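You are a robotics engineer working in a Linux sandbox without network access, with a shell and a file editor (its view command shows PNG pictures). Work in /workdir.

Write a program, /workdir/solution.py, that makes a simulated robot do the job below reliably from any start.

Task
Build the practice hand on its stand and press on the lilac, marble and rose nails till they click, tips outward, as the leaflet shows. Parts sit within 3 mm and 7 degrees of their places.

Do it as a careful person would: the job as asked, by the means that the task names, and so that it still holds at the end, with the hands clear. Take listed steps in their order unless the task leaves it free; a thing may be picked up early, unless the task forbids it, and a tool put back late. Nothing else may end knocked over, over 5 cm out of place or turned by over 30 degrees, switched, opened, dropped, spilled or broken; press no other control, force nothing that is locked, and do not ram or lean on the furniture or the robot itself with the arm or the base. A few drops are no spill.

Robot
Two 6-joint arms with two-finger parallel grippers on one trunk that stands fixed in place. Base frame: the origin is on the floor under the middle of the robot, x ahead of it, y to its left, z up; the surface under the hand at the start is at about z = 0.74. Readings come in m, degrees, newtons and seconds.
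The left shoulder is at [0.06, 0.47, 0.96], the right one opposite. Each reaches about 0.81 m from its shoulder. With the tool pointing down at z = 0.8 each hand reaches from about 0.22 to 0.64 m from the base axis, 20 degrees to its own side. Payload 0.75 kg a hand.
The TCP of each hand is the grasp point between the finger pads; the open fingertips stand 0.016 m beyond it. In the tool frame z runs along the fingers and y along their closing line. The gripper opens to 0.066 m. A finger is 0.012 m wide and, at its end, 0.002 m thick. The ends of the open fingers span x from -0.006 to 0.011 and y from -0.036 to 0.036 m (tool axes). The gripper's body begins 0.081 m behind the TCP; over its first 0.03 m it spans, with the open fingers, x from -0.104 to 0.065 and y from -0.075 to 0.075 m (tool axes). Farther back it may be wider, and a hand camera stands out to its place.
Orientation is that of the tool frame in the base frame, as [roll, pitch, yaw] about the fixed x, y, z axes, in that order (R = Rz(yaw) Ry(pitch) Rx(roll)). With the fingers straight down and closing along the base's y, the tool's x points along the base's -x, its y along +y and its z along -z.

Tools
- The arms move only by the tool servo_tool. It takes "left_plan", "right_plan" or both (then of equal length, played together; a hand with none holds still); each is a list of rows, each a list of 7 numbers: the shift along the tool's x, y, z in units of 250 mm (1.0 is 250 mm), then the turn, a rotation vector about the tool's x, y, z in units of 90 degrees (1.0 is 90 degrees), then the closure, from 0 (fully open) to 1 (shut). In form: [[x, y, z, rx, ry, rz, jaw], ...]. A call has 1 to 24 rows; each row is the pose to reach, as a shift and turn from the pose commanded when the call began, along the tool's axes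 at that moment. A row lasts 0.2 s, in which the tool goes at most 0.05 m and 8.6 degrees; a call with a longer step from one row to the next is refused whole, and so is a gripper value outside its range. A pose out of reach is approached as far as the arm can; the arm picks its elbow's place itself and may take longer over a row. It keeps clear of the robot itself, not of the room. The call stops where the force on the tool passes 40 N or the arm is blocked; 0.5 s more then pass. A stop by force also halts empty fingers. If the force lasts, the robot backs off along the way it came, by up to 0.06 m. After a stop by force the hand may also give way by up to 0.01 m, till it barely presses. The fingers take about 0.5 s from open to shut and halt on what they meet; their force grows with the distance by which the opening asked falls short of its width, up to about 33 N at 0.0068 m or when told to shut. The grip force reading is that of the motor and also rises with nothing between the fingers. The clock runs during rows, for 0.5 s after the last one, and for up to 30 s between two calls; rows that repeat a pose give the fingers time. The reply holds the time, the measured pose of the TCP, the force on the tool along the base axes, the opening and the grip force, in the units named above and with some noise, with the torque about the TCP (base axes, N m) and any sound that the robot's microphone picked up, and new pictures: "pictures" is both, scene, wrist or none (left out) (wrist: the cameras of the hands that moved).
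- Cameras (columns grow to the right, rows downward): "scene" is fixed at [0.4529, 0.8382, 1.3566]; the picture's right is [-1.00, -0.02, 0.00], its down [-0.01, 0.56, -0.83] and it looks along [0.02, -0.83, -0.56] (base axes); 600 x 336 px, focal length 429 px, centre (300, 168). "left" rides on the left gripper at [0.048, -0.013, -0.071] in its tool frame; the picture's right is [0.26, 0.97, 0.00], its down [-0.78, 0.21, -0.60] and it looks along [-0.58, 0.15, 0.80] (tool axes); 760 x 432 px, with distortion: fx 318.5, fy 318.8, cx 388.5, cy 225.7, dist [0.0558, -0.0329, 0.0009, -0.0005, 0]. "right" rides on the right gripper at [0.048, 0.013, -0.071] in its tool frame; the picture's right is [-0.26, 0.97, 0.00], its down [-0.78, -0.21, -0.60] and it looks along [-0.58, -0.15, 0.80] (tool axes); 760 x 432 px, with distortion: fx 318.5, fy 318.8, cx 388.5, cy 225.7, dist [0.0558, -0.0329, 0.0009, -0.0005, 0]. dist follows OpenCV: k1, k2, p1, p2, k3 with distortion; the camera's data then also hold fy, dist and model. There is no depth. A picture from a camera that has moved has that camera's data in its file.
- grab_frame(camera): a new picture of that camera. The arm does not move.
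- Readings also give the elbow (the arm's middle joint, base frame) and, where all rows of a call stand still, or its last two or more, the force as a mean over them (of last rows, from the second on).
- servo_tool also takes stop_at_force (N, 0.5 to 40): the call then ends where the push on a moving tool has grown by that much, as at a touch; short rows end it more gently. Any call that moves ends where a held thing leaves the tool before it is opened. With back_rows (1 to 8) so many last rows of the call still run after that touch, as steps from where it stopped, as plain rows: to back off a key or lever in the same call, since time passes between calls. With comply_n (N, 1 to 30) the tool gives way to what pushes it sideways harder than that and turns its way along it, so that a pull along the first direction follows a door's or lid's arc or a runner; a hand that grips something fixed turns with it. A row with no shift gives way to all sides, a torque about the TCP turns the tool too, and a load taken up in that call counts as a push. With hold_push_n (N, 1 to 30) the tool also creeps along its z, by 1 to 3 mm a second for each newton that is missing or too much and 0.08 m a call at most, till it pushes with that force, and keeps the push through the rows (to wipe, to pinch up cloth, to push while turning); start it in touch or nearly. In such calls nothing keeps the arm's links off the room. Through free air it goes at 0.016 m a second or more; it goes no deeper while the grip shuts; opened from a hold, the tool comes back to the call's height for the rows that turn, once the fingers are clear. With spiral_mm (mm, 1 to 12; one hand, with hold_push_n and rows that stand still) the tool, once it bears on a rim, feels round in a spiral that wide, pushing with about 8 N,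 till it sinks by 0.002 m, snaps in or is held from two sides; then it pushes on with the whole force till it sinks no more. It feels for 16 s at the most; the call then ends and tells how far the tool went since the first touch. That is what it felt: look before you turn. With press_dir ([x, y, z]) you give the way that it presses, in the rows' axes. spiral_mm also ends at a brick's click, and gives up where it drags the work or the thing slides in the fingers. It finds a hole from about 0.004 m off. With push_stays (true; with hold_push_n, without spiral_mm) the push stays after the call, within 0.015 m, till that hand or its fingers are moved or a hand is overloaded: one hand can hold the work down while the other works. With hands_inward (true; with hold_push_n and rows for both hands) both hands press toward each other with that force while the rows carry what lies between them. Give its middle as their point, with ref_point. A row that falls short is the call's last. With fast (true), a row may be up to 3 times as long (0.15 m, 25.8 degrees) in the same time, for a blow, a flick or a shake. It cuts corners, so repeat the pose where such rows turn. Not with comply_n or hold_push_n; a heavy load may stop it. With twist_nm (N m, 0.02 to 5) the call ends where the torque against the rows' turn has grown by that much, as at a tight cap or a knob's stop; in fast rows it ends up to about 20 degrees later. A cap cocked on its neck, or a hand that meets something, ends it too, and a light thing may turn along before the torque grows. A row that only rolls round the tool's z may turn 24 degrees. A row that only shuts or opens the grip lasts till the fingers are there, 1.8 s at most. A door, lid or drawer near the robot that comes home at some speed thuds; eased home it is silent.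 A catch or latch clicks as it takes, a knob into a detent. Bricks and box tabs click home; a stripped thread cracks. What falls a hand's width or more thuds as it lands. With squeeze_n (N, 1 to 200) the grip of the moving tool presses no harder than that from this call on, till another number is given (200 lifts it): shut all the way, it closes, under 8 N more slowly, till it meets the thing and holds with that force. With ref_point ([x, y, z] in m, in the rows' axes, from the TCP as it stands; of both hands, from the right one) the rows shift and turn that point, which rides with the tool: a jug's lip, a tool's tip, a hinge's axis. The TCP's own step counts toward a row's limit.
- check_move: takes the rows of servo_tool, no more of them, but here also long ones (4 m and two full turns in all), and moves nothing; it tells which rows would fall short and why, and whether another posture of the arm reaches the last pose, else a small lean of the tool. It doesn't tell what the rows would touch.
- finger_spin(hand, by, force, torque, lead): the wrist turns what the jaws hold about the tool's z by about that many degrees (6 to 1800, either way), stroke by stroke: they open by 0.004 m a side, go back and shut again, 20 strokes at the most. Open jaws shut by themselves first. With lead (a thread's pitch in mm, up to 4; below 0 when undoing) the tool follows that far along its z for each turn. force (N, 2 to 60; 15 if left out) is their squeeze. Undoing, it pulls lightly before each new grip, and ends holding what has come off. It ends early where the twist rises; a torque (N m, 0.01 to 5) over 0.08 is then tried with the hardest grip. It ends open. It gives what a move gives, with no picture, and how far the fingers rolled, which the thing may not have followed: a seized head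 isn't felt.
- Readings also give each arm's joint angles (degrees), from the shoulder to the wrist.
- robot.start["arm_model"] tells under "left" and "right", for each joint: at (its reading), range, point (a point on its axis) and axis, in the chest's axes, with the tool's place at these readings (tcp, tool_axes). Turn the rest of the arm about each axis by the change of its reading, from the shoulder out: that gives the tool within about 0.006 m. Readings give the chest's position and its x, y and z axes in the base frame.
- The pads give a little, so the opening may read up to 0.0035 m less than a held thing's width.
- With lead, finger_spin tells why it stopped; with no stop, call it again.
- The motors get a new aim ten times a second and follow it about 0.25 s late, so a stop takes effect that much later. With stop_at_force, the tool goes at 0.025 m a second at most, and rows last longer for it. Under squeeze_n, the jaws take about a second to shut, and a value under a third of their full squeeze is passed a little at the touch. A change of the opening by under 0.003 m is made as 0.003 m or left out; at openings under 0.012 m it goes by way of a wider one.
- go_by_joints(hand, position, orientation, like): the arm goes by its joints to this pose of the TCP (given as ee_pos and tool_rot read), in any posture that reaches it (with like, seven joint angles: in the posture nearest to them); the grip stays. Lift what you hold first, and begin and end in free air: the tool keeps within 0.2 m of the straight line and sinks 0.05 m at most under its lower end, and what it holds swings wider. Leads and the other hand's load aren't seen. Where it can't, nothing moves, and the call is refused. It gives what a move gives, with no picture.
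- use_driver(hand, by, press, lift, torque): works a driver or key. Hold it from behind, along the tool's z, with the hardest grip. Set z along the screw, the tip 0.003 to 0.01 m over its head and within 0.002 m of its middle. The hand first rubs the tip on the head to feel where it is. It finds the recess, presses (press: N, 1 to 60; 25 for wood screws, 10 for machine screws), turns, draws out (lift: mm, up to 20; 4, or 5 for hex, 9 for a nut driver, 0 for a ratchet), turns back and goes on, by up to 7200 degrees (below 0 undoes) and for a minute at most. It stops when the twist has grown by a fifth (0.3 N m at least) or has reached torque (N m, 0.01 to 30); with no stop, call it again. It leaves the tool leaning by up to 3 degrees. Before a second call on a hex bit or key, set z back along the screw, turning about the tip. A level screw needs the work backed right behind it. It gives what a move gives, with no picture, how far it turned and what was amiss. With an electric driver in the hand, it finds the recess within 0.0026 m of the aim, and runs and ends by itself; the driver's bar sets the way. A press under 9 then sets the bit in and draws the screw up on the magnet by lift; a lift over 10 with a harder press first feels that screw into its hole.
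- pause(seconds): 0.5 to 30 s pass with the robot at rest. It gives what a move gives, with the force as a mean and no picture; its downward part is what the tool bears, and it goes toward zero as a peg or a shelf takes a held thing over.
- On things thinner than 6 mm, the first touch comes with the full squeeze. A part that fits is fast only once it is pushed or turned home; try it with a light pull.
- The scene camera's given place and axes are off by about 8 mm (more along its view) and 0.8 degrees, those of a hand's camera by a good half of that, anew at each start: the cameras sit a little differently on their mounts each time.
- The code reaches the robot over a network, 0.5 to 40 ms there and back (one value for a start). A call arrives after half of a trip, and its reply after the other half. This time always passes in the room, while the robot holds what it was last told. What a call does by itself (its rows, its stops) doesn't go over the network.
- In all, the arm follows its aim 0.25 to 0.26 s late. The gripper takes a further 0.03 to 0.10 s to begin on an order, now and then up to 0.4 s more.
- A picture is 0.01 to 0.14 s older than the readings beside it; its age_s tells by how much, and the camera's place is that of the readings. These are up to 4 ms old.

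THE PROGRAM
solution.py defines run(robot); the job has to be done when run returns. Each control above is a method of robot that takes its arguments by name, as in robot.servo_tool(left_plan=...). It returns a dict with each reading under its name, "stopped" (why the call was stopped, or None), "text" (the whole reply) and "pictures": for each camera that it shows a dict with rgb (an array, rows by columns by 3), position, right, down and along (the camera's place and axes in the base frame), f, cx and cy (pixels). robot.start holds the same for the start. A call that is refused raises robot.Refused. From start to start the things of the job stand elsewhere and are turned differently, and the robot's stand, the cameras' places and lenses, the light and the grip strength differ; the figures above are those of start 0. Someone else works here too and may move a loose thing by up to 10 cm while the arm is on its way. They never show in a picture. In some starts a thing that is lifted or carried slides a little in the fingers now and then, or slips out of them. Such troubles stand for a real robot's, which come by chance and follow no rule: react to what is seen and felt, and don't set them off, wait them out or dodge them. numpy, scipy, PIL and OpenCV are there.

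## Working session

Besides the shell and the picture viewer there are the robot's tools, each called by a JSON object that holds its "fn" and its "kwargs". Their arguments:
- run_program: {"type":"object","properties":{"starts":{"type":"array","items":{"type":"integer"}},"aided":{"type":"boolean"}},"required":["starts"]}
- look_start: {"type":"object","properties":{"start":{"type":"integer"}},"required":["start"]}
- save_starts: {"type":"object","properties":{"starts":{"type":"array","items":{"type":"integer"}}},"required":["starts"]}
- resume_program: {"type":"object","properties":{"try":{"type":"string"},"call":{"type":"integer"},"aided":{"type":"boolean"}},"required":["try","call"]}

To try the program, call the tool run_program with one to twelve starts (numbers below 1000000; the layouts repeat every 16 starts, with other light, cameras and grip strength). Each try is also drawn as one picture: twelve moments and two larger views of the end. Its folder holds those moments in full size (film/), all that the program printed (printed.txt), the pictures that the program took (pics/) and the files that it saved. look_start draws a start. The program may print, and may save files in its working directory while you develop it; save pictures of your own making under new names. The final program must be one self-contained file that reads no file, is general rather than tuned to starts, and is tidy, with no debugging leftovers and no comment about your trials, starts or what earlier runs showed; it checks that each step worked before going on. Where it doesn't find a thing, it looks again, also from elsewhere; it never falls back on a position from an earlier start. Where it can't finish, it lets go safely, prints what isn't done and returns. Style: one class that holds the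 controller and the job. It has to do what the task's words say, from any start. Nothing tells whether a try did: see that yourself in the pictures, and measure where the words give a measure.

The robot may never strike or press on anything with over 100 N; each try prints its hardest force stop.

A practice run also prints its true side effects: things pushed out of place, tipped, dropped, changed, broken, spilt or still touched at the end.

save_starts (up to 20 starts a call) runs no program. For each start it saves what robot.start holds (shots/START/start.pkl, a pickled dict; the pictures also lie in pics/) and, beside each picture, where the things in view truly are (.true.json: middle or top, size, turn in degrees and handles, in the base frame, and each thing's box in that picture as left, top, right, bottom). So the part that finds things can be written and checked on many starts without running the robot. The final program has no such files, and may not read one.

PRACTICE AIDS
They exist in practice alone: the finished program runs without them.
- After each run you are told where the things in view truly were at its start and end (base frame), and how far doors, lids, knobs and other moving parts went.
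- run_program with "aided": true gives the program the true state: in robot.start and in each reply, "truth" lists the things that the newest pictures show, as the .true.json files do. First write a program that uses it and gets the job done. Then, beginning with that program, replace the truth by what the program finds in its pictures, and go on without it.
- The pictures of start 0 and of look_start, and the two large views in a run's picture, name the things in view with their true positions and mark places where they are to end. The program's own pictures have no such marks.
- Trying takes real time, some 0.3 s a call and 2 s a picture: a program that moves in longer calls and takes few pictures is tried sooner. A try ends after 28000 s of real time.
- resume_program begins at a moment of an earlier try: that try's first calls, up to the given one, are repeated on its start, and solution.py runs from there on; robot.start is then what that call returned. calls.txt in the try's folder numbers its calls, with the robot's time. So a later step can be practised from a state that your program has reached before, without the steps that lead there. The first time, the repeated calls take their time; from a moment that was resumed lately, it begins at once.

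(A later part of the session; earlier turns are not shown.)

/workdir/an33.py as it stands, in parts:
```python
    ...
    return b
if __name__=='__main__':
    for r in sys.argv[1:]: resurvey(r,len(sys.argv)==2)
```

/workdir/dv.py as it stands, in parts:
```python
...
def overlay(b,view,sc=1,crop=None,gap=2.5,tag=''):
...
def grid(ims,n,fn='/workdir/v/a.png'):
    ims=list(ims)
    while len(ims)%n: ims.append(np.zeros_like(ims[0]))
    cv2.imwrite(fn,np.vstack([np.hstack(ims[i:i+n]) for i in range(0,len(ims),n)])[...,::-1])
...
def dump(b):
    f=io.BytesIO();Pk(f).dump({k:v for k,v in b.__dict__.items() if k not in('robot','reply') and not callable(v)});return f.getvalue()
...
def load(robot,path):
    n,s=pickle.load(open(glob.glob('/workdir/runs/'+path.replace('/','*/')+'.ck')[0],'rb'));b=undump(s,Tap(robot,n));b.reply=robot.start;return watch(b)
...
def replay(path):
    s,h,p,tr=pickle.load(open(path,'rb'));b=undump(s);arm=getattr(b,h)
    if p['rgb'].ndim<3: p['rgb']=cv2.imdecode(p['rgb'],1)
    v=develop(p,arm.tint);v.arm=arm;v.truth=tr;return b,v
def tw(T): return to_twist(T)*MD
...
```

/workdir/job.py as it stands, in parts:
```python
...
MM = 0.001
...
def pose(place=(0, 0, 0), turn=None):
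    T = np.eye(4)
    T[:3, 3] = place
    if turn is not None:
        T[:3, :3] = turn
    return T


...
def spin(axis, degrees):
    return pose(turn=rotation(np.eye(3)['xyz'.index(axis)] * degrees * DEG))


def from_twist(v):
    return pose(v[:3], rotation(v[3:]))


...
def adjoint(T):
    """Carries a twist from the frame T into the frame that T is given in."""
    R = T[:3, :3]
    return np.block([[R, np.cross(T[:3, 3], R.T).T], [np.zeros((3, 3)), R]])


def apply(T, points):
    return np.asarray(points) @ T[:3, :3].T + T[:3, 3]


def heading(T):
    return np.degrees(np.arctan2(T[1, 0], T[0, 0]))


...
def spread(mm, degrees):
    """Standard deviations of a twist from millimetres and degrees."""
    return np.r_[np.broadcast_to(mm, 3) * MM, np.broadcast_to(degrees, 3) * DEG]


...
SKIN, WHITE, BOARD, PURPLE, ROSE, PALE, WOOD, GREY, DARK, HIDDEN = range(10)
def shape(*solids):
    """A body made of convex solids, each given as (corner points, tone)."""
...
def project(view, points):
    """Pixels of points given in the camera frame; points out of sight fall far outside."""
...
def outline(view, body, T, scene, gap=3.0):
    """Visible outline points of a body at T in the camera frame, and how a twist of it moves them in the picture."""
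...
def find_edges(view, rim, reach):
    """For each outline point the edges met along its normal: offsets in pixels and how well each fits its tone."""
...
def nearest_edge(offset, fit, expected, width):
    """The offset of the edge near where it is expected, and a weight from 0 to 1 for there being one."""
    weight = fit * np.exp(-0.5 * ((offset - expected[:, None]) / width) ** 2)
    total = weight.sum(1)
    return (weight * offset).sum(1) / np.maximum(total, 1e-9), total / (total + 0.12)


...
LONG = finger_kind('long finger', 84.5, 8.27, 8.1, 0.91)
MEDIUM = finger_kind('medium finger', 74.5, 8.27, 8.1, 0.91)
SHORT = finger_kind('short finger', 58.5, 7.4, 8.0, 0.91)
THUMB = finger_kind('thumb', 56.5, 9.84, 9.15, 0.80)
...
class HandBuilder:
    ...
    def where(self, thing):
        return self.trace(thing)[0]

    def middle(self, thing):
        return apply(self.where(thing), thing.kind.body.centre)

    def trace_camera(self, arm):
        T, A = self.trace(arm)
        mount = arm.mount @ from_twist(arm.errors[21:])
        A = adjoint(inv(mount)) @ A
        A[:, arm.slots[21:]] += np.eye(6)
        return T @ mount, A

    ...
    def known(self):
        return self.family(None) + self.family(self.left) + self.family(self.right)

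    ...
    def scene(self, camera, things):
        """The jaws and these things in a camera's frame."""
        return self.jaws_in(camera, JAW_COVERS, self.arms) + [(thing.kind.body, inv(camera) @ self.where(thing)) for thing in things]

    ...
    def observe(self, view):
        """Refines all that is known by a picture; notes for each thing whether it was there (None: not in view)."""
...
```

```bash
cd /workdir; head -1 runs/033_start6/log.txt; grep view runs/033_start6/log.txt | awk '{printf "%s:%s%s,%s,%s ",$1+1,substr($4,1,4),"",$(NF-1),$NF}'; cat > an37.py <<'E'
from dv import *
def crop_of(b,v,t,pad=12,size=(500,330)):
    cam=b.trace_camera(v.arm)[0];px=project(v,apply(inv(cam)@b.where(t),t.kind.body.points));lo,hi=px.min(0)-pad,px.max(0)+pad;c=(lo+hi)/2
    sc=min(np.array(size)/(hi-lo));h=np.array(size)/sc/2;return sc,(*(c-h),*(c+h+1e-6))
if __name__=='__main__':
    kind=globals()[sys.argv[2]];ims=[]
    for n in map(int,sys.argv[3:]):
        b,v=replay(glob.glob('runs/%s*/s%04d.pkl'%(sys.argv[1],n))[0])
        for t in b.things:
            if t.kind.name==kind.name: t.kind=kind
        b.observe(v);t=max((t for t in b.known() if t.kind is kind),key=lambda t:t.shown*(t.seen is not None));sc,crop=crop_of(b,v,t)
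        ims.append(overlay(b,v,sc,crop,gap=5,tag=str(n))[:330,:500])
    grid(ims,3)
E
```

```text
  30   62s edge 0.272 stand 7,-2,-0|0|t0/0  cradle 6,-3,0|2|t5/6  palm 5,-2,-2|0|t2/0  long f 7,-4,0|0|t0/0  medium 8,-4,0|0|t0/0  medium 6,-4,0|-1|t0/0  short  8,-4,0|1|t0/0  thumb 8,-4,-0|0|t0/0  marble 5,-3,1|-1|t0/0  marble 5,-4,1|-0|t0/0  lilac  6,-4,1|-1|t0/0  lilac  5,-4,1|0|t0/0  rose n 5,-4,1|-0|t0/0
33:long,0,-25 36:long,45,20 39:long,90,25 42:long,135,20 45:long,180,35 48:long,225,20 52:medi,0,-25 55:medi,90,-25 58:medi,45,20 61:medi,90,25 64:medi,135,20 67:medi,180,35 70:medi,225,20 74:shor,0,-25 77:shor,90,-25 80:shor,45,20 83:shor,90,25 86:shor,135,20 89:shor,180,35 92:shor,225,20 96:thum,0,-25 99:thum,45,20 102:thum,90,25 105:thum,135,20 108:thum,180,35 111:thum,225,20 115:rose,0,-25 118:rose,0,35 122:rose,90,25 126:rose,180,35 129:rose,270,25 133:rose,45,15 137:rose,135,15 142:palm,90,5 145:palm,0,-25 149:palm,90,-25 153:palm,0,25 157:palm,270,25 160:palm,225,10 163:palm,315,10 
```

```bash
cd /workdir; python3 an37.py 033 LONG 33 36 39 42 45 48; cp v/a.png v/b.png; python3 an37.py 033 SHORT 74 77 83 86 89 92; cp v/a.png v/c.png; python3 an37.py 033 THUMB 96 102 108; python3 -c "
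import cv2,numpy as np
cv2.imwrite('v/a.png',np.vstack([cv2.imread('v/%s.png'%c) for c in 'bca']))"
```

```text
(no output)
```

View /workdir/v/a.png

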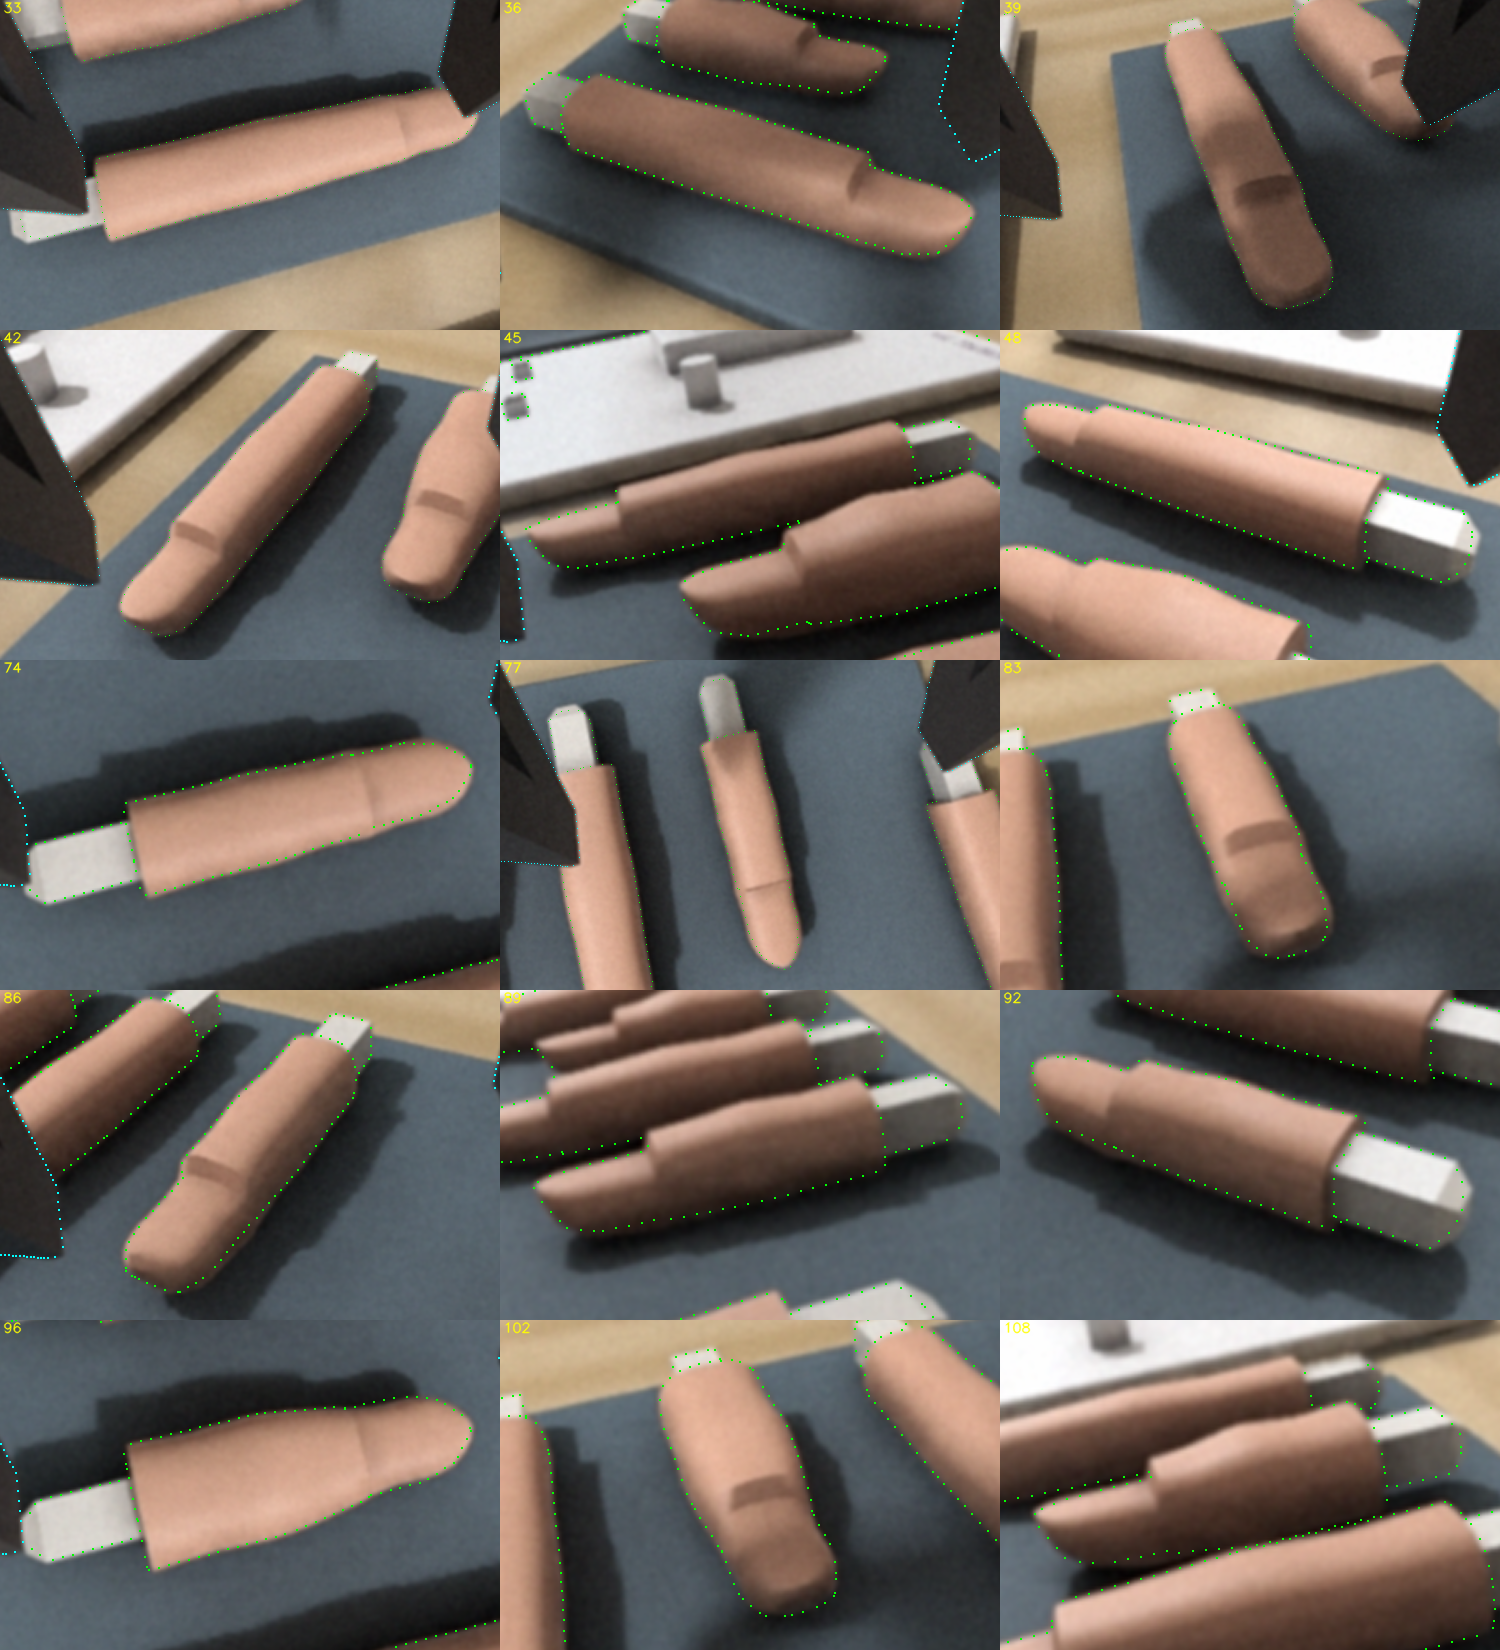

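```bash
cd /workdir; cat > bundle.py <<'E'
from dv import *
def collect(run,lo,hi,want,far=.2,gap=3):
    """edge rays per picture and thing, in the thing's frame at the final estimate"""
    F=[f for f in sorted(glob.glob('runs/%s*/s0*.pkl'%run)) if lo<=int(f[-8:-4])<=hi];last,_=replay(F[-1]);D=[]
    for k,f in enumerate(F):
        b,v=replay(f);b.observe(v);cam=b.trace_camera(v.arm)[0];scene=b.scene(cam,b.known())
        for j,t in enumerate(b.things):
            if t.T is None or not want(t) or not t.seen or norm(b.middle(t)-cam[:3,3])>far or last.things[j].T is None: continue
            T=inv(cam)@b.where(t);r=outline(v,t.kind.body,T,scene,gap)
            o,w=nearest_edge(*find_edges(v,r,6),np.zeros(len(r.J)),2.);m=w>.65
            if m.sum()<10: continue
            s=r.J[m,:3];p=r.points[m]+o[m,None]*s/np.sum(s*s,1)[:,None]
            D.append(Bag(pic=k,n=int(f[-8:-4]),j=j,kind=t.kind,cam=cam,p=apply(T,p),tone=r.tone[m],px=norm(s,axis=1)*MM))
    return D,{d.j:last.where(last.things[d.j]) for d in D},len(F)
def fit(D,poses,npic,sd,x0,sx,flat=spread((3,3,1),(.3,.5,2)),iters=7,bias=True):
    """sd(kind,tone,points mm,x)->mm"""
    J_={j:i for i,j in enumerate(poses)};nx=len(x0);N=nx+1+6*len(poses)+6*npic;z=np.zeros(N)
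    prior=np.r_[sx,.5 if bias else 1e-3,np.tile(flat,len(poses)),np.tile(spread(.6,.25),npic)];ts=np.linspace(-7,7,29)
    for it in range(iters):
        H=np.diag(prior**-2.);g=-H@z;R=[]
        for d in D:
            a=nx+1+6*J_[d.j];c=nx+1+6*len(poses)+6*d.pic;x=x0+z[:nx]
            T=inv(poses[d.j]@from_twist(z[a:a+6]))@d.cam@from_twist(z[c:c+6]);P=apply(T,d.p)/MM;u=P-T[:3,3]/MM;u/=norm(u,axis=1)[:,None]
            Q=P[:,None]+ts[None,:,None]*u[:,None];S=sd(d.kind,np.repeat(d.tone,len(ts)),Q.reshape(-1,3),x).reshape(len(P),-1);q=Q[np.arange(len(P)),S.argmin(1)];r=S.min(1)
            G=np.stack([(sd(d.kind,d.tone,q+.1*e,x)-sd(d.kind,d.tone,q-.1*e,x))/.2 for e in np.eye(3)],1);G-=u*np.sum(G*u,1)[:,None];sc=1/np.clip(norm(G,axis=1),.7,5)
            A=np.zeros((len(P),N));W=np.c_[G/MM,np.cross(q,G)];A[:,a:a+6]=-W;A[:,c:c+6]=W@adjoint(T)
            for i in range(nx): y=x.copy();y[i]+=.02*sx[i];A[:,i]=(sd(d.kind,d.tone,q,y)-r)/(.02*sx[i])
            A*=sc[:,None];r=r*sc-z[nx]/d.px;A[:,nx]=-1/d.px;e=r*d.px;w=d.px**2/(1+(e/.7)**2)/1.5**2
            H+=A.T*w@A;g-=A.T*w@r;R.append(e);d.e=e;d.q=q
        z+=solve(H,g);R=np.concatenate(R)
    print('rms px %.2f median %.2f n %d bias px %.2f'%(np.sqrt(np.mean(R**2)),np.median(np.abs(R)),len(R),z[nx]))
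    return x0+z[:nx],np.sqrt(np.diag(inv(H)))[:nx],{j:poses[j]@from_twist(z[nx+1+6*i:nx+7+6*i]) for j,i in J_.items()}
def loft(P,ys,w,top,bot,nt,nb):
    x,y,z=P.T;o=np.argsort(ys);I=lambda a:np.interp(y,np.array(ys)[o],np.array(a)[o]);w,t,b=I(w),I(top),I(bot);dz=z-(t+b)/2;n=np.where(dz>0,nt,nb)
    rho=(np.abs(x/w)**n+np.abs(dz/((t-b)/2))**n)**(1/n)+1e-9
    return np.maximum((rho-1)*np.hypot(x,dz)/rho,np.maximum(y-max(ys),min(ys)-y))
E
cat > an38.py <<'E'
from bundle import *
np.set_printoptions(precision=2)
if not os.path.exists('fing.pkl'):
    D,poses,n=collect('033',33,111,lambda t:t.kind.group=='finger')
    for d in D: d.kind=d.kind.name
    pickle.dump((D,poses,n),open('fing.pkl','wb'))
D,poses,n=pickle.load(open('fing.pkl','rb'))
for j in poses: poses[j]=pose(poses[j][:3,3])@spin('z',heading(poses[j]))
K=[LONG,MEDIUM,SHORT,THUMB];ix={k.name:i for i,k in enumerate(K)};fr=np.array([0,.25,.5,.75,1])
x0=[];sx=[]
for k in K: x0+=[k.length,*[k.width/2]*4,7.5,*[8]*4,7.3,*[-8]*4,-7.3];sx+=[1.]*16
x0+=[20, 7.2,7,5.5,1.5, 3.5,3.5,3.5,3.3, -6.8,-6.3,-4.5,1.5, 3,3,4,3, 4.5,16.5,2.4,2.4];sx+=[1.]*13+[1,1,1.5,1]+[1]*4
x0,sx=np.array(x0),np.array(sx)
def sd(kind,tone,P,x):
    o=x[16*ix[kind]:][:16];s=x[64:];L=o[0];B=L-s[0]
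    body=loft(P,-B*fr,o[1:6],o[6:11],o[11:16],s[13],s[14])
    bed=loft(P,[-B+8,-B,9-L,3.5-L,-L],s[[1,1,2,3,4]],s[[5,5,6,7,8]],s[[9,9,10,11,12]],s[15],s[16])
    m=np.maximum(np.abs(P[:,0]),np.abs(P[:,2]));peg=np.maximum.reduce([m-s[17],P[:,1]-s[18],(m-s[17]+(P[:,1]-s[18]+s[20])*s[19]/s[20])*.7,-P[:,1]-5])
    return np.where(tone==PALE,peg,np.minimum(body,bed))
x,e,T=fit(D,poses,n,sd,x0,sx)
for k in K: o=x[16*ix[k.name]:][:16];print(k.name,'L %.2f'%o[0],'w',o[1:6],'top',o[6:11],'bot',o[11:16])
s=x[64:];print('bed',s[0],'w',s[1:5],'top',s[5:9],'bot',s[9:13],'n',s[13:17],'peg',s[17:]);print(e[:16],e[64:])
for j in T: print(j,T[j][:3,3]*1e3,tw(inv(poses[j])@T[j]))
E
time python3 an38.py
```

```text
rms px 0.97 median 0.21 n 11915 bias px -0.04
long finger L 84.41 w [8.58 8.08 8.59 7.86 7.59] top [8.22 7.68 8.39 7.93 7.01] bot [-7.89 -7.98 -7.85 -7.86 -7.83]
medium finger L 74.14 w [8.52 8.04 8.51 7.83 7.55] top [8.2  7.59 8.4  7.84 6.98] bot [-7.7  -7.73 -7.71 -7.79 -7.58]
short finger L 58.16 w [7.85 7.34 7.8  7.17 7.43] top [8.14 7.6  8.29 7.82 6.83] bot [-7.78 -7.93 -7.85 -7.86 -7.5 ]
thumb L 56.26 w [10.05  9.59 10.09  9.38  7.72] top [9.14 8.63 9.36 8.09 7.02] bot [-8.59 -8.76 -8.61 -8.53 -8.74]
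bed 19.758982337919505 w [7.21 6.87 5.69 1.77] top [3.5  3.54 3.77 3.37] bot [-7.94 -7.09 -4.38  1.1 ] n [2.71 2.99 2.87 2.71] peg [ 4.62 17.58  1.92  2.93]
[0.12 0.06 0.07 0.07 0.07 0.08 0.09 0.18 0.17 0.2  0.22 0.25 0.22 0.21 0.21 0.24] [0.06 0.06 0.05 0.06 0.13 0.25 0.22 0.21 0.11 0.21 0.21 0.14 0.19 0.05 0.1  0.26 0.19 0.02 0.08 0.08 0.12]
3 [ 521.79 -142.43  754.16] [ 0.36  0.3   0.1  -0.05 -0.06 -0.1 ]
4 [ 521.69 -222.32  754.28] [ 0.32  0.09  0.05 -0.04  0.05  0.  ]
6 [ 521.65 -262.16  754.44] [ 0.35  0.24 -0.03 -0.05 -0.13  0.02]
7 [ 521.77 -182.4   755.22] [ 0.32  0.02  0.23 -0.03  0.02  0.05]
5 [ 491.78 -321.14  754.49] [0.4  0.38 0.15 0.07 0.11 0.05]
real	0m15.442s
user	0m27.818s
sys	0m0.100s
```

```bash
cd /workdir; python3 an37.py 033 PALM 142 145 149 153 157 160; cp v/a.png v/b.png; python3 an37.py 033 ROSY 115 118 122 126 129 133;  python3 -c "
import cv2,numpy as np
cv2.imwrite('v/a.png',np.vstack([cv2.imread('v/%s.png'%c) for c in 'ba']))"
```

```text
(no output)
```

View /workdir/v/a.png

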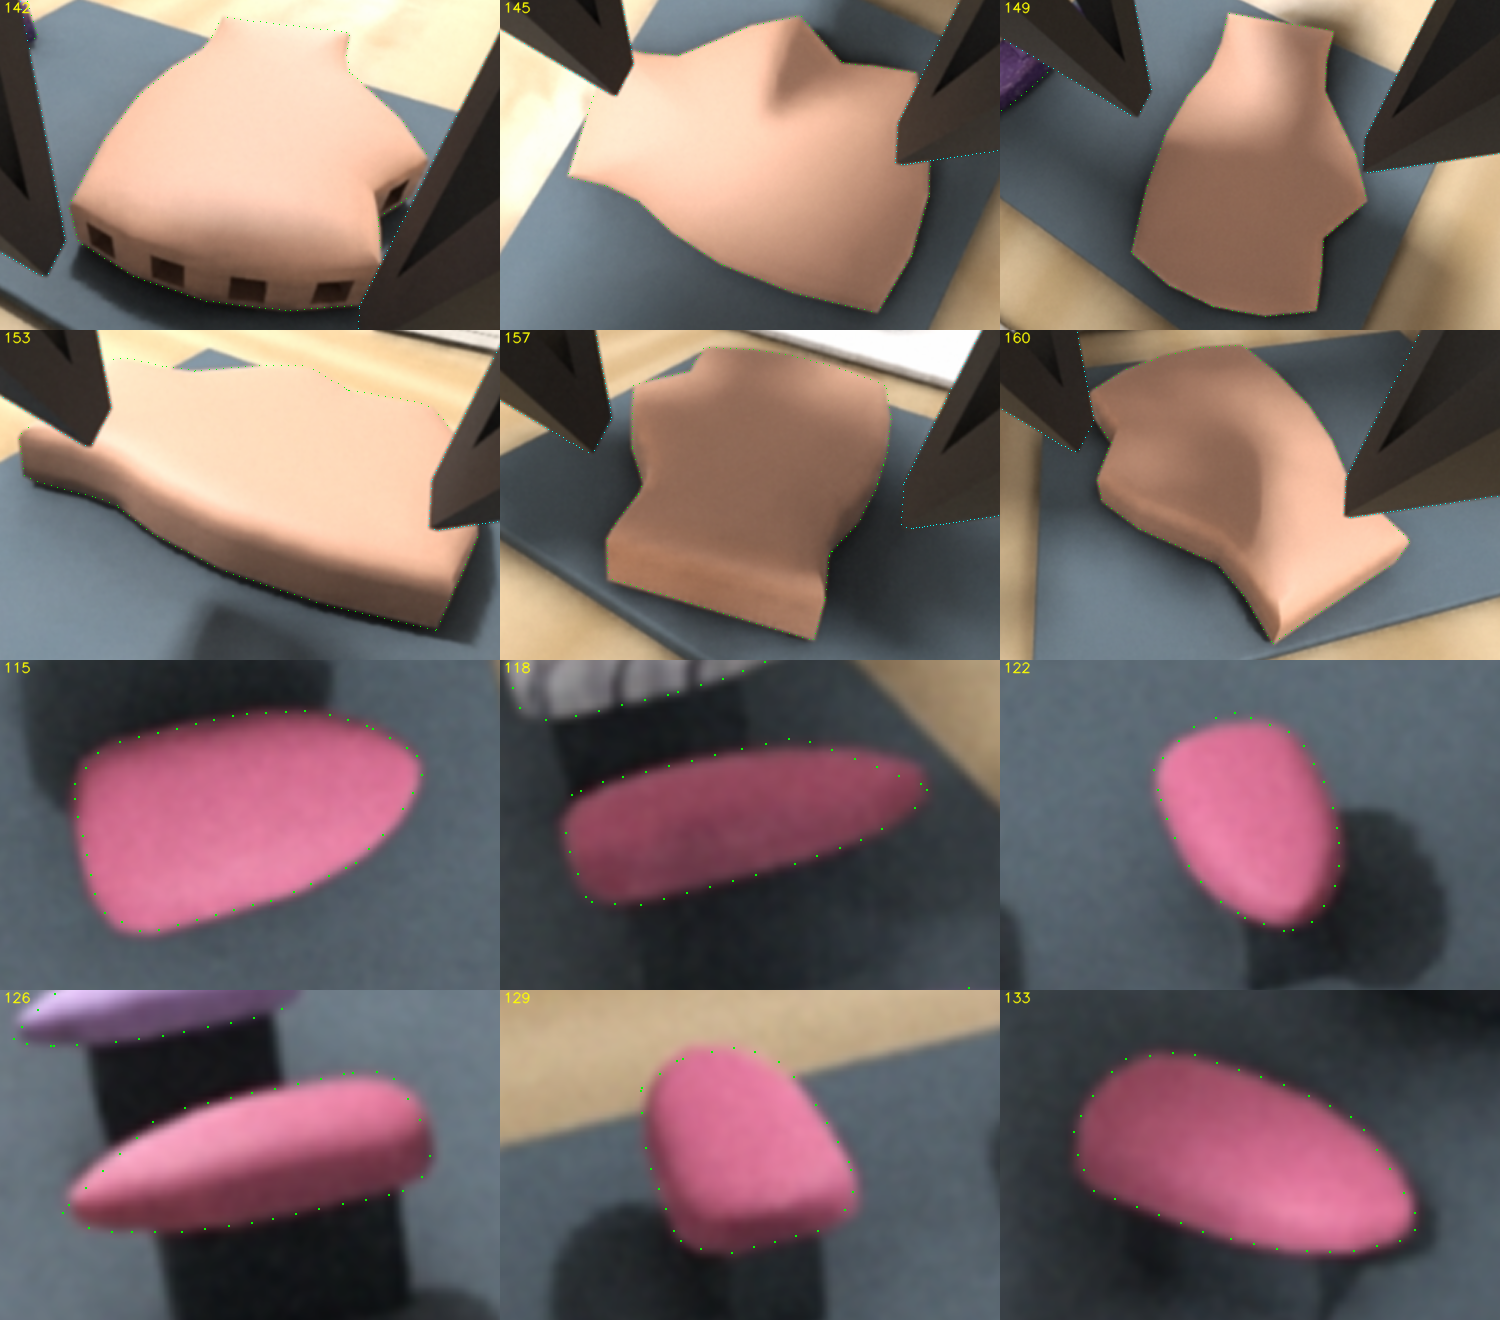

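```bash
cd /workdir; cat > an39.py <<'E'
from bundle import *
np.set_printoptions(precision=2)
if not os.path.exists('nail.pkl'):
    for fn,lo,hi,g,far in (('nail',115,137,'nail',.16),('palm',142,163,'palm',.3)):
        D,poses,n=collect('033',lo,hi,lambda t:t.kind.group==g and t.kind is not MARBLE,far,2 if g=='nail' else 4)
        for d in D: d.kind=d.kind.name
        pickle.dump((D,poses,n),open(fn+'.pkl','wb'))
D,poses,n=pickle.load(open('nail.pkl','rb'))
for j in poses: poses[j]=pose(poses[j][:3,3])@spin('z',heading(poses[j]))
ys=np.array([13.5,12,10,5,0,-6,-10,-13.5])
x0=np.array([4.5,6.2,7,7,7,5.9,4,1, 3.5,4.6,5.3,5.6,5.6,5,3.8,1.2, 0,2.5,0,0]);sx=np.array([1]*16+[.5,1,.5,1.])
def sd(kind,tone,P,x):
    X,Y,Z=P.T;Ys=ys*(1+x[16]/13.5);w=np.interp(-Y,-Ys,x[:8]);t=np.interp(-Y,-Ys,x[8:16]);n=x[17];z0=np.minimum(x[19],t*.5);dz=np.maximum(Z-z0,0)
    rho=(np.abs(X/w)**n+(dz/(t-z0))**n)**(1/n)+1e-9
    return np.maximum.reduce([(rho-1)*np.hypot(X,dz)/rho,np.abs(Y)-Ys[0],-Z+x[18]*np.maximum(-Y,0)/13.5])
x,e,T=fit(D,poses,n,sd,x0,sx);print('w',x[:8],'t',x[8:16],x[16:]);print(e)
for j in T: print(j,T[j][:3,3]*1e3,tw(inv(poses[j])@T[j]))
D,poses,n=pickle.load(open('palm.pkl','rb'))
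for j in poses: print(poses[j][:3,3]*1e3,tw(poses[j]));poses[j]=pose(poses[j][:3,3])@spin('z',heading(poses[j]))
rim = np.array([(-26.45, 65.85), (27.65, 65.33), (27.16, 48.7), (29.16, 35.3), (47.25, 9.5), (55, -8.7),(40.06, -27.9), (41.95, -55.8), (22.3, -63.3), (0, -66.07), (-21.3, -63.3), (-41.6, -55.5),(-43.36, -27.7), (-41.4, -0.6), (-35.7, 20.15), (-28.4, 35.4), (-26.2, 49.2)])
def poly(P,R):
    a=R;e=np.roll(R,-1,0)-R;d=P[:,None]-a;t=np.clip((d*e).sum(2)/(e*e).sum(1),0,1);dist=norm(d-t[...,None]*e,axis=2).min(1)
    b=a+e;c=((a[:,1]>P[:,1:])!=(b[:,1]>P[:,1:]))&(P[:,:1]<a[:,0]+(P[:,1:]-a[:,1])*e[:,0]/(e[:,1]+1e-9));return np.where(c.sum(1)%2,-dist,dist)
x0=np.r_[rim.ravel(),.9,4.2,19.45,22.5,.95,24.5,.8];sx=np.r_[np.ones(34)*.7,.05,.02,1,1,.03,.3,.08]
def sd(kind,tone,P,x):
    s=x[34:];Z=P[:,2];k=np.interp(Z,[0,s[1],s[2],s[3],s[5]],[s[0],1,1,s[4],s[6]]);sl=np.where(Z>s[3],(s[4]-s[6])/(s[5]-s[3]),np.where(Z>s[2],(1-s[4])/(s[3]-s[2]),np.where(Z<s[1],(1-s[0])/s[1],0)))*norm(P[:,:2],axis=1)
    return np.maximum.reduce([poly(P[:,:2]/k[:,None],x[:34].reshape(-1,2))*k/np.hypot(1,sl),-Z,Z-s[5]])
x,e,T=fit(D,poses,n,sd,x0,sx,spread((.3,.3,2),(.2,.2,.2)));print((x[:34].reshape(-1,2)-rim).T,x[34:]);print(e[34:])
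for j in T: print(j,T[j][:3,3]*1e3,tw(inv(poses[j])@T[j]))
b,v=replay('runs/033_start6/s0142.pkl');t=get(b,PALM);b.observe(v);cam=b.trace_camera(v.arm)[0];from an37 import crop_of
sc,crop=crop_of(b,v,t,size=(1500,1000));im=overlay(b,v,sc,crop,gap=5)
for name,kind,on,seat in STEPS[2:7]:
    q=project(v,apply(inv(cam)@b.where(t)@seat,np.array([(-5,0,-5),(5,0,-5),(5,0,5),(-5,0,5)])*MM));q=(q-crop[:2]+.5)*sc-.5;q=np.array(im.shape[1::-1])-1-q
    cv2.polylines(im,[np.round(q*8).astype(np.int32)],True,(0,255,255),1,cv2.LINE_AA,3)
cv2.imwrite('v/a.png',im[400:,:,::-1])
E
time python3 an39.py
```

```text
rms px 0.34 median 0.17 n 1324 bias px -0.00
w [3.83 6.36 7.24 7.33 7.22 6.2  4.41 1.05] t [3.77 4.47 4.85 5.27 5.27 4.49 3.62 1.8 ] [-0.07  2.57 -0.12  0.48]
[0.21 0.13 0.08 0.07 0.07 0.08 0.1  0.18 0.12 0.25 0.31 0.31 0.31 0.27 0.25 0.31 0.08 0.38 0.1  0.58]
10 [ 377.42 -301.13  758.17] [ 0.07  0.57  0.2   0.06  0.01 -0.81]
11 [ 377.44 -181.45  758.12] [ 0.07  0.52  0.16 -0.03  0.27 -0.39]
12 [ 377.43 -221.33  758.15] [ 0.13  0.54  0.14 -0.08  0.07 -0.13]
[482.79 227.12 744.55] [482.79 227.12 744.55  -0.15  -0.38  16.17]
rms px 0.27 median 0.14 n 1047 bias px 0.37
[[ 0.06 -0.06 -0.19 -0.13  0.04  0.07 -0.01  0.15 -0.01  0.16 -0.15  0.15  0.2   0.2   0.28  0.25  0.32]
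 [-0.09  0.28  0.06 -0.04 -0.03 -0.08 -0.03 -0.22 -0.26 -0.33 -0.27 -0.44 -0.03  0.04 -0.17 -0.16  0.03]] [ 0.89  4.2  19.48 22.54  0.93 24.44  0.75]
[0.03 0.02 0.03 0.01 0.01 0.3  0.07]
2 [482.91 227.05 744.  ] [ 0.09 -0.1  -0.54 -0.12  0.06 -0.05]
real	0m6.258s
user	0m10.838s
sys	0m0.104s
```

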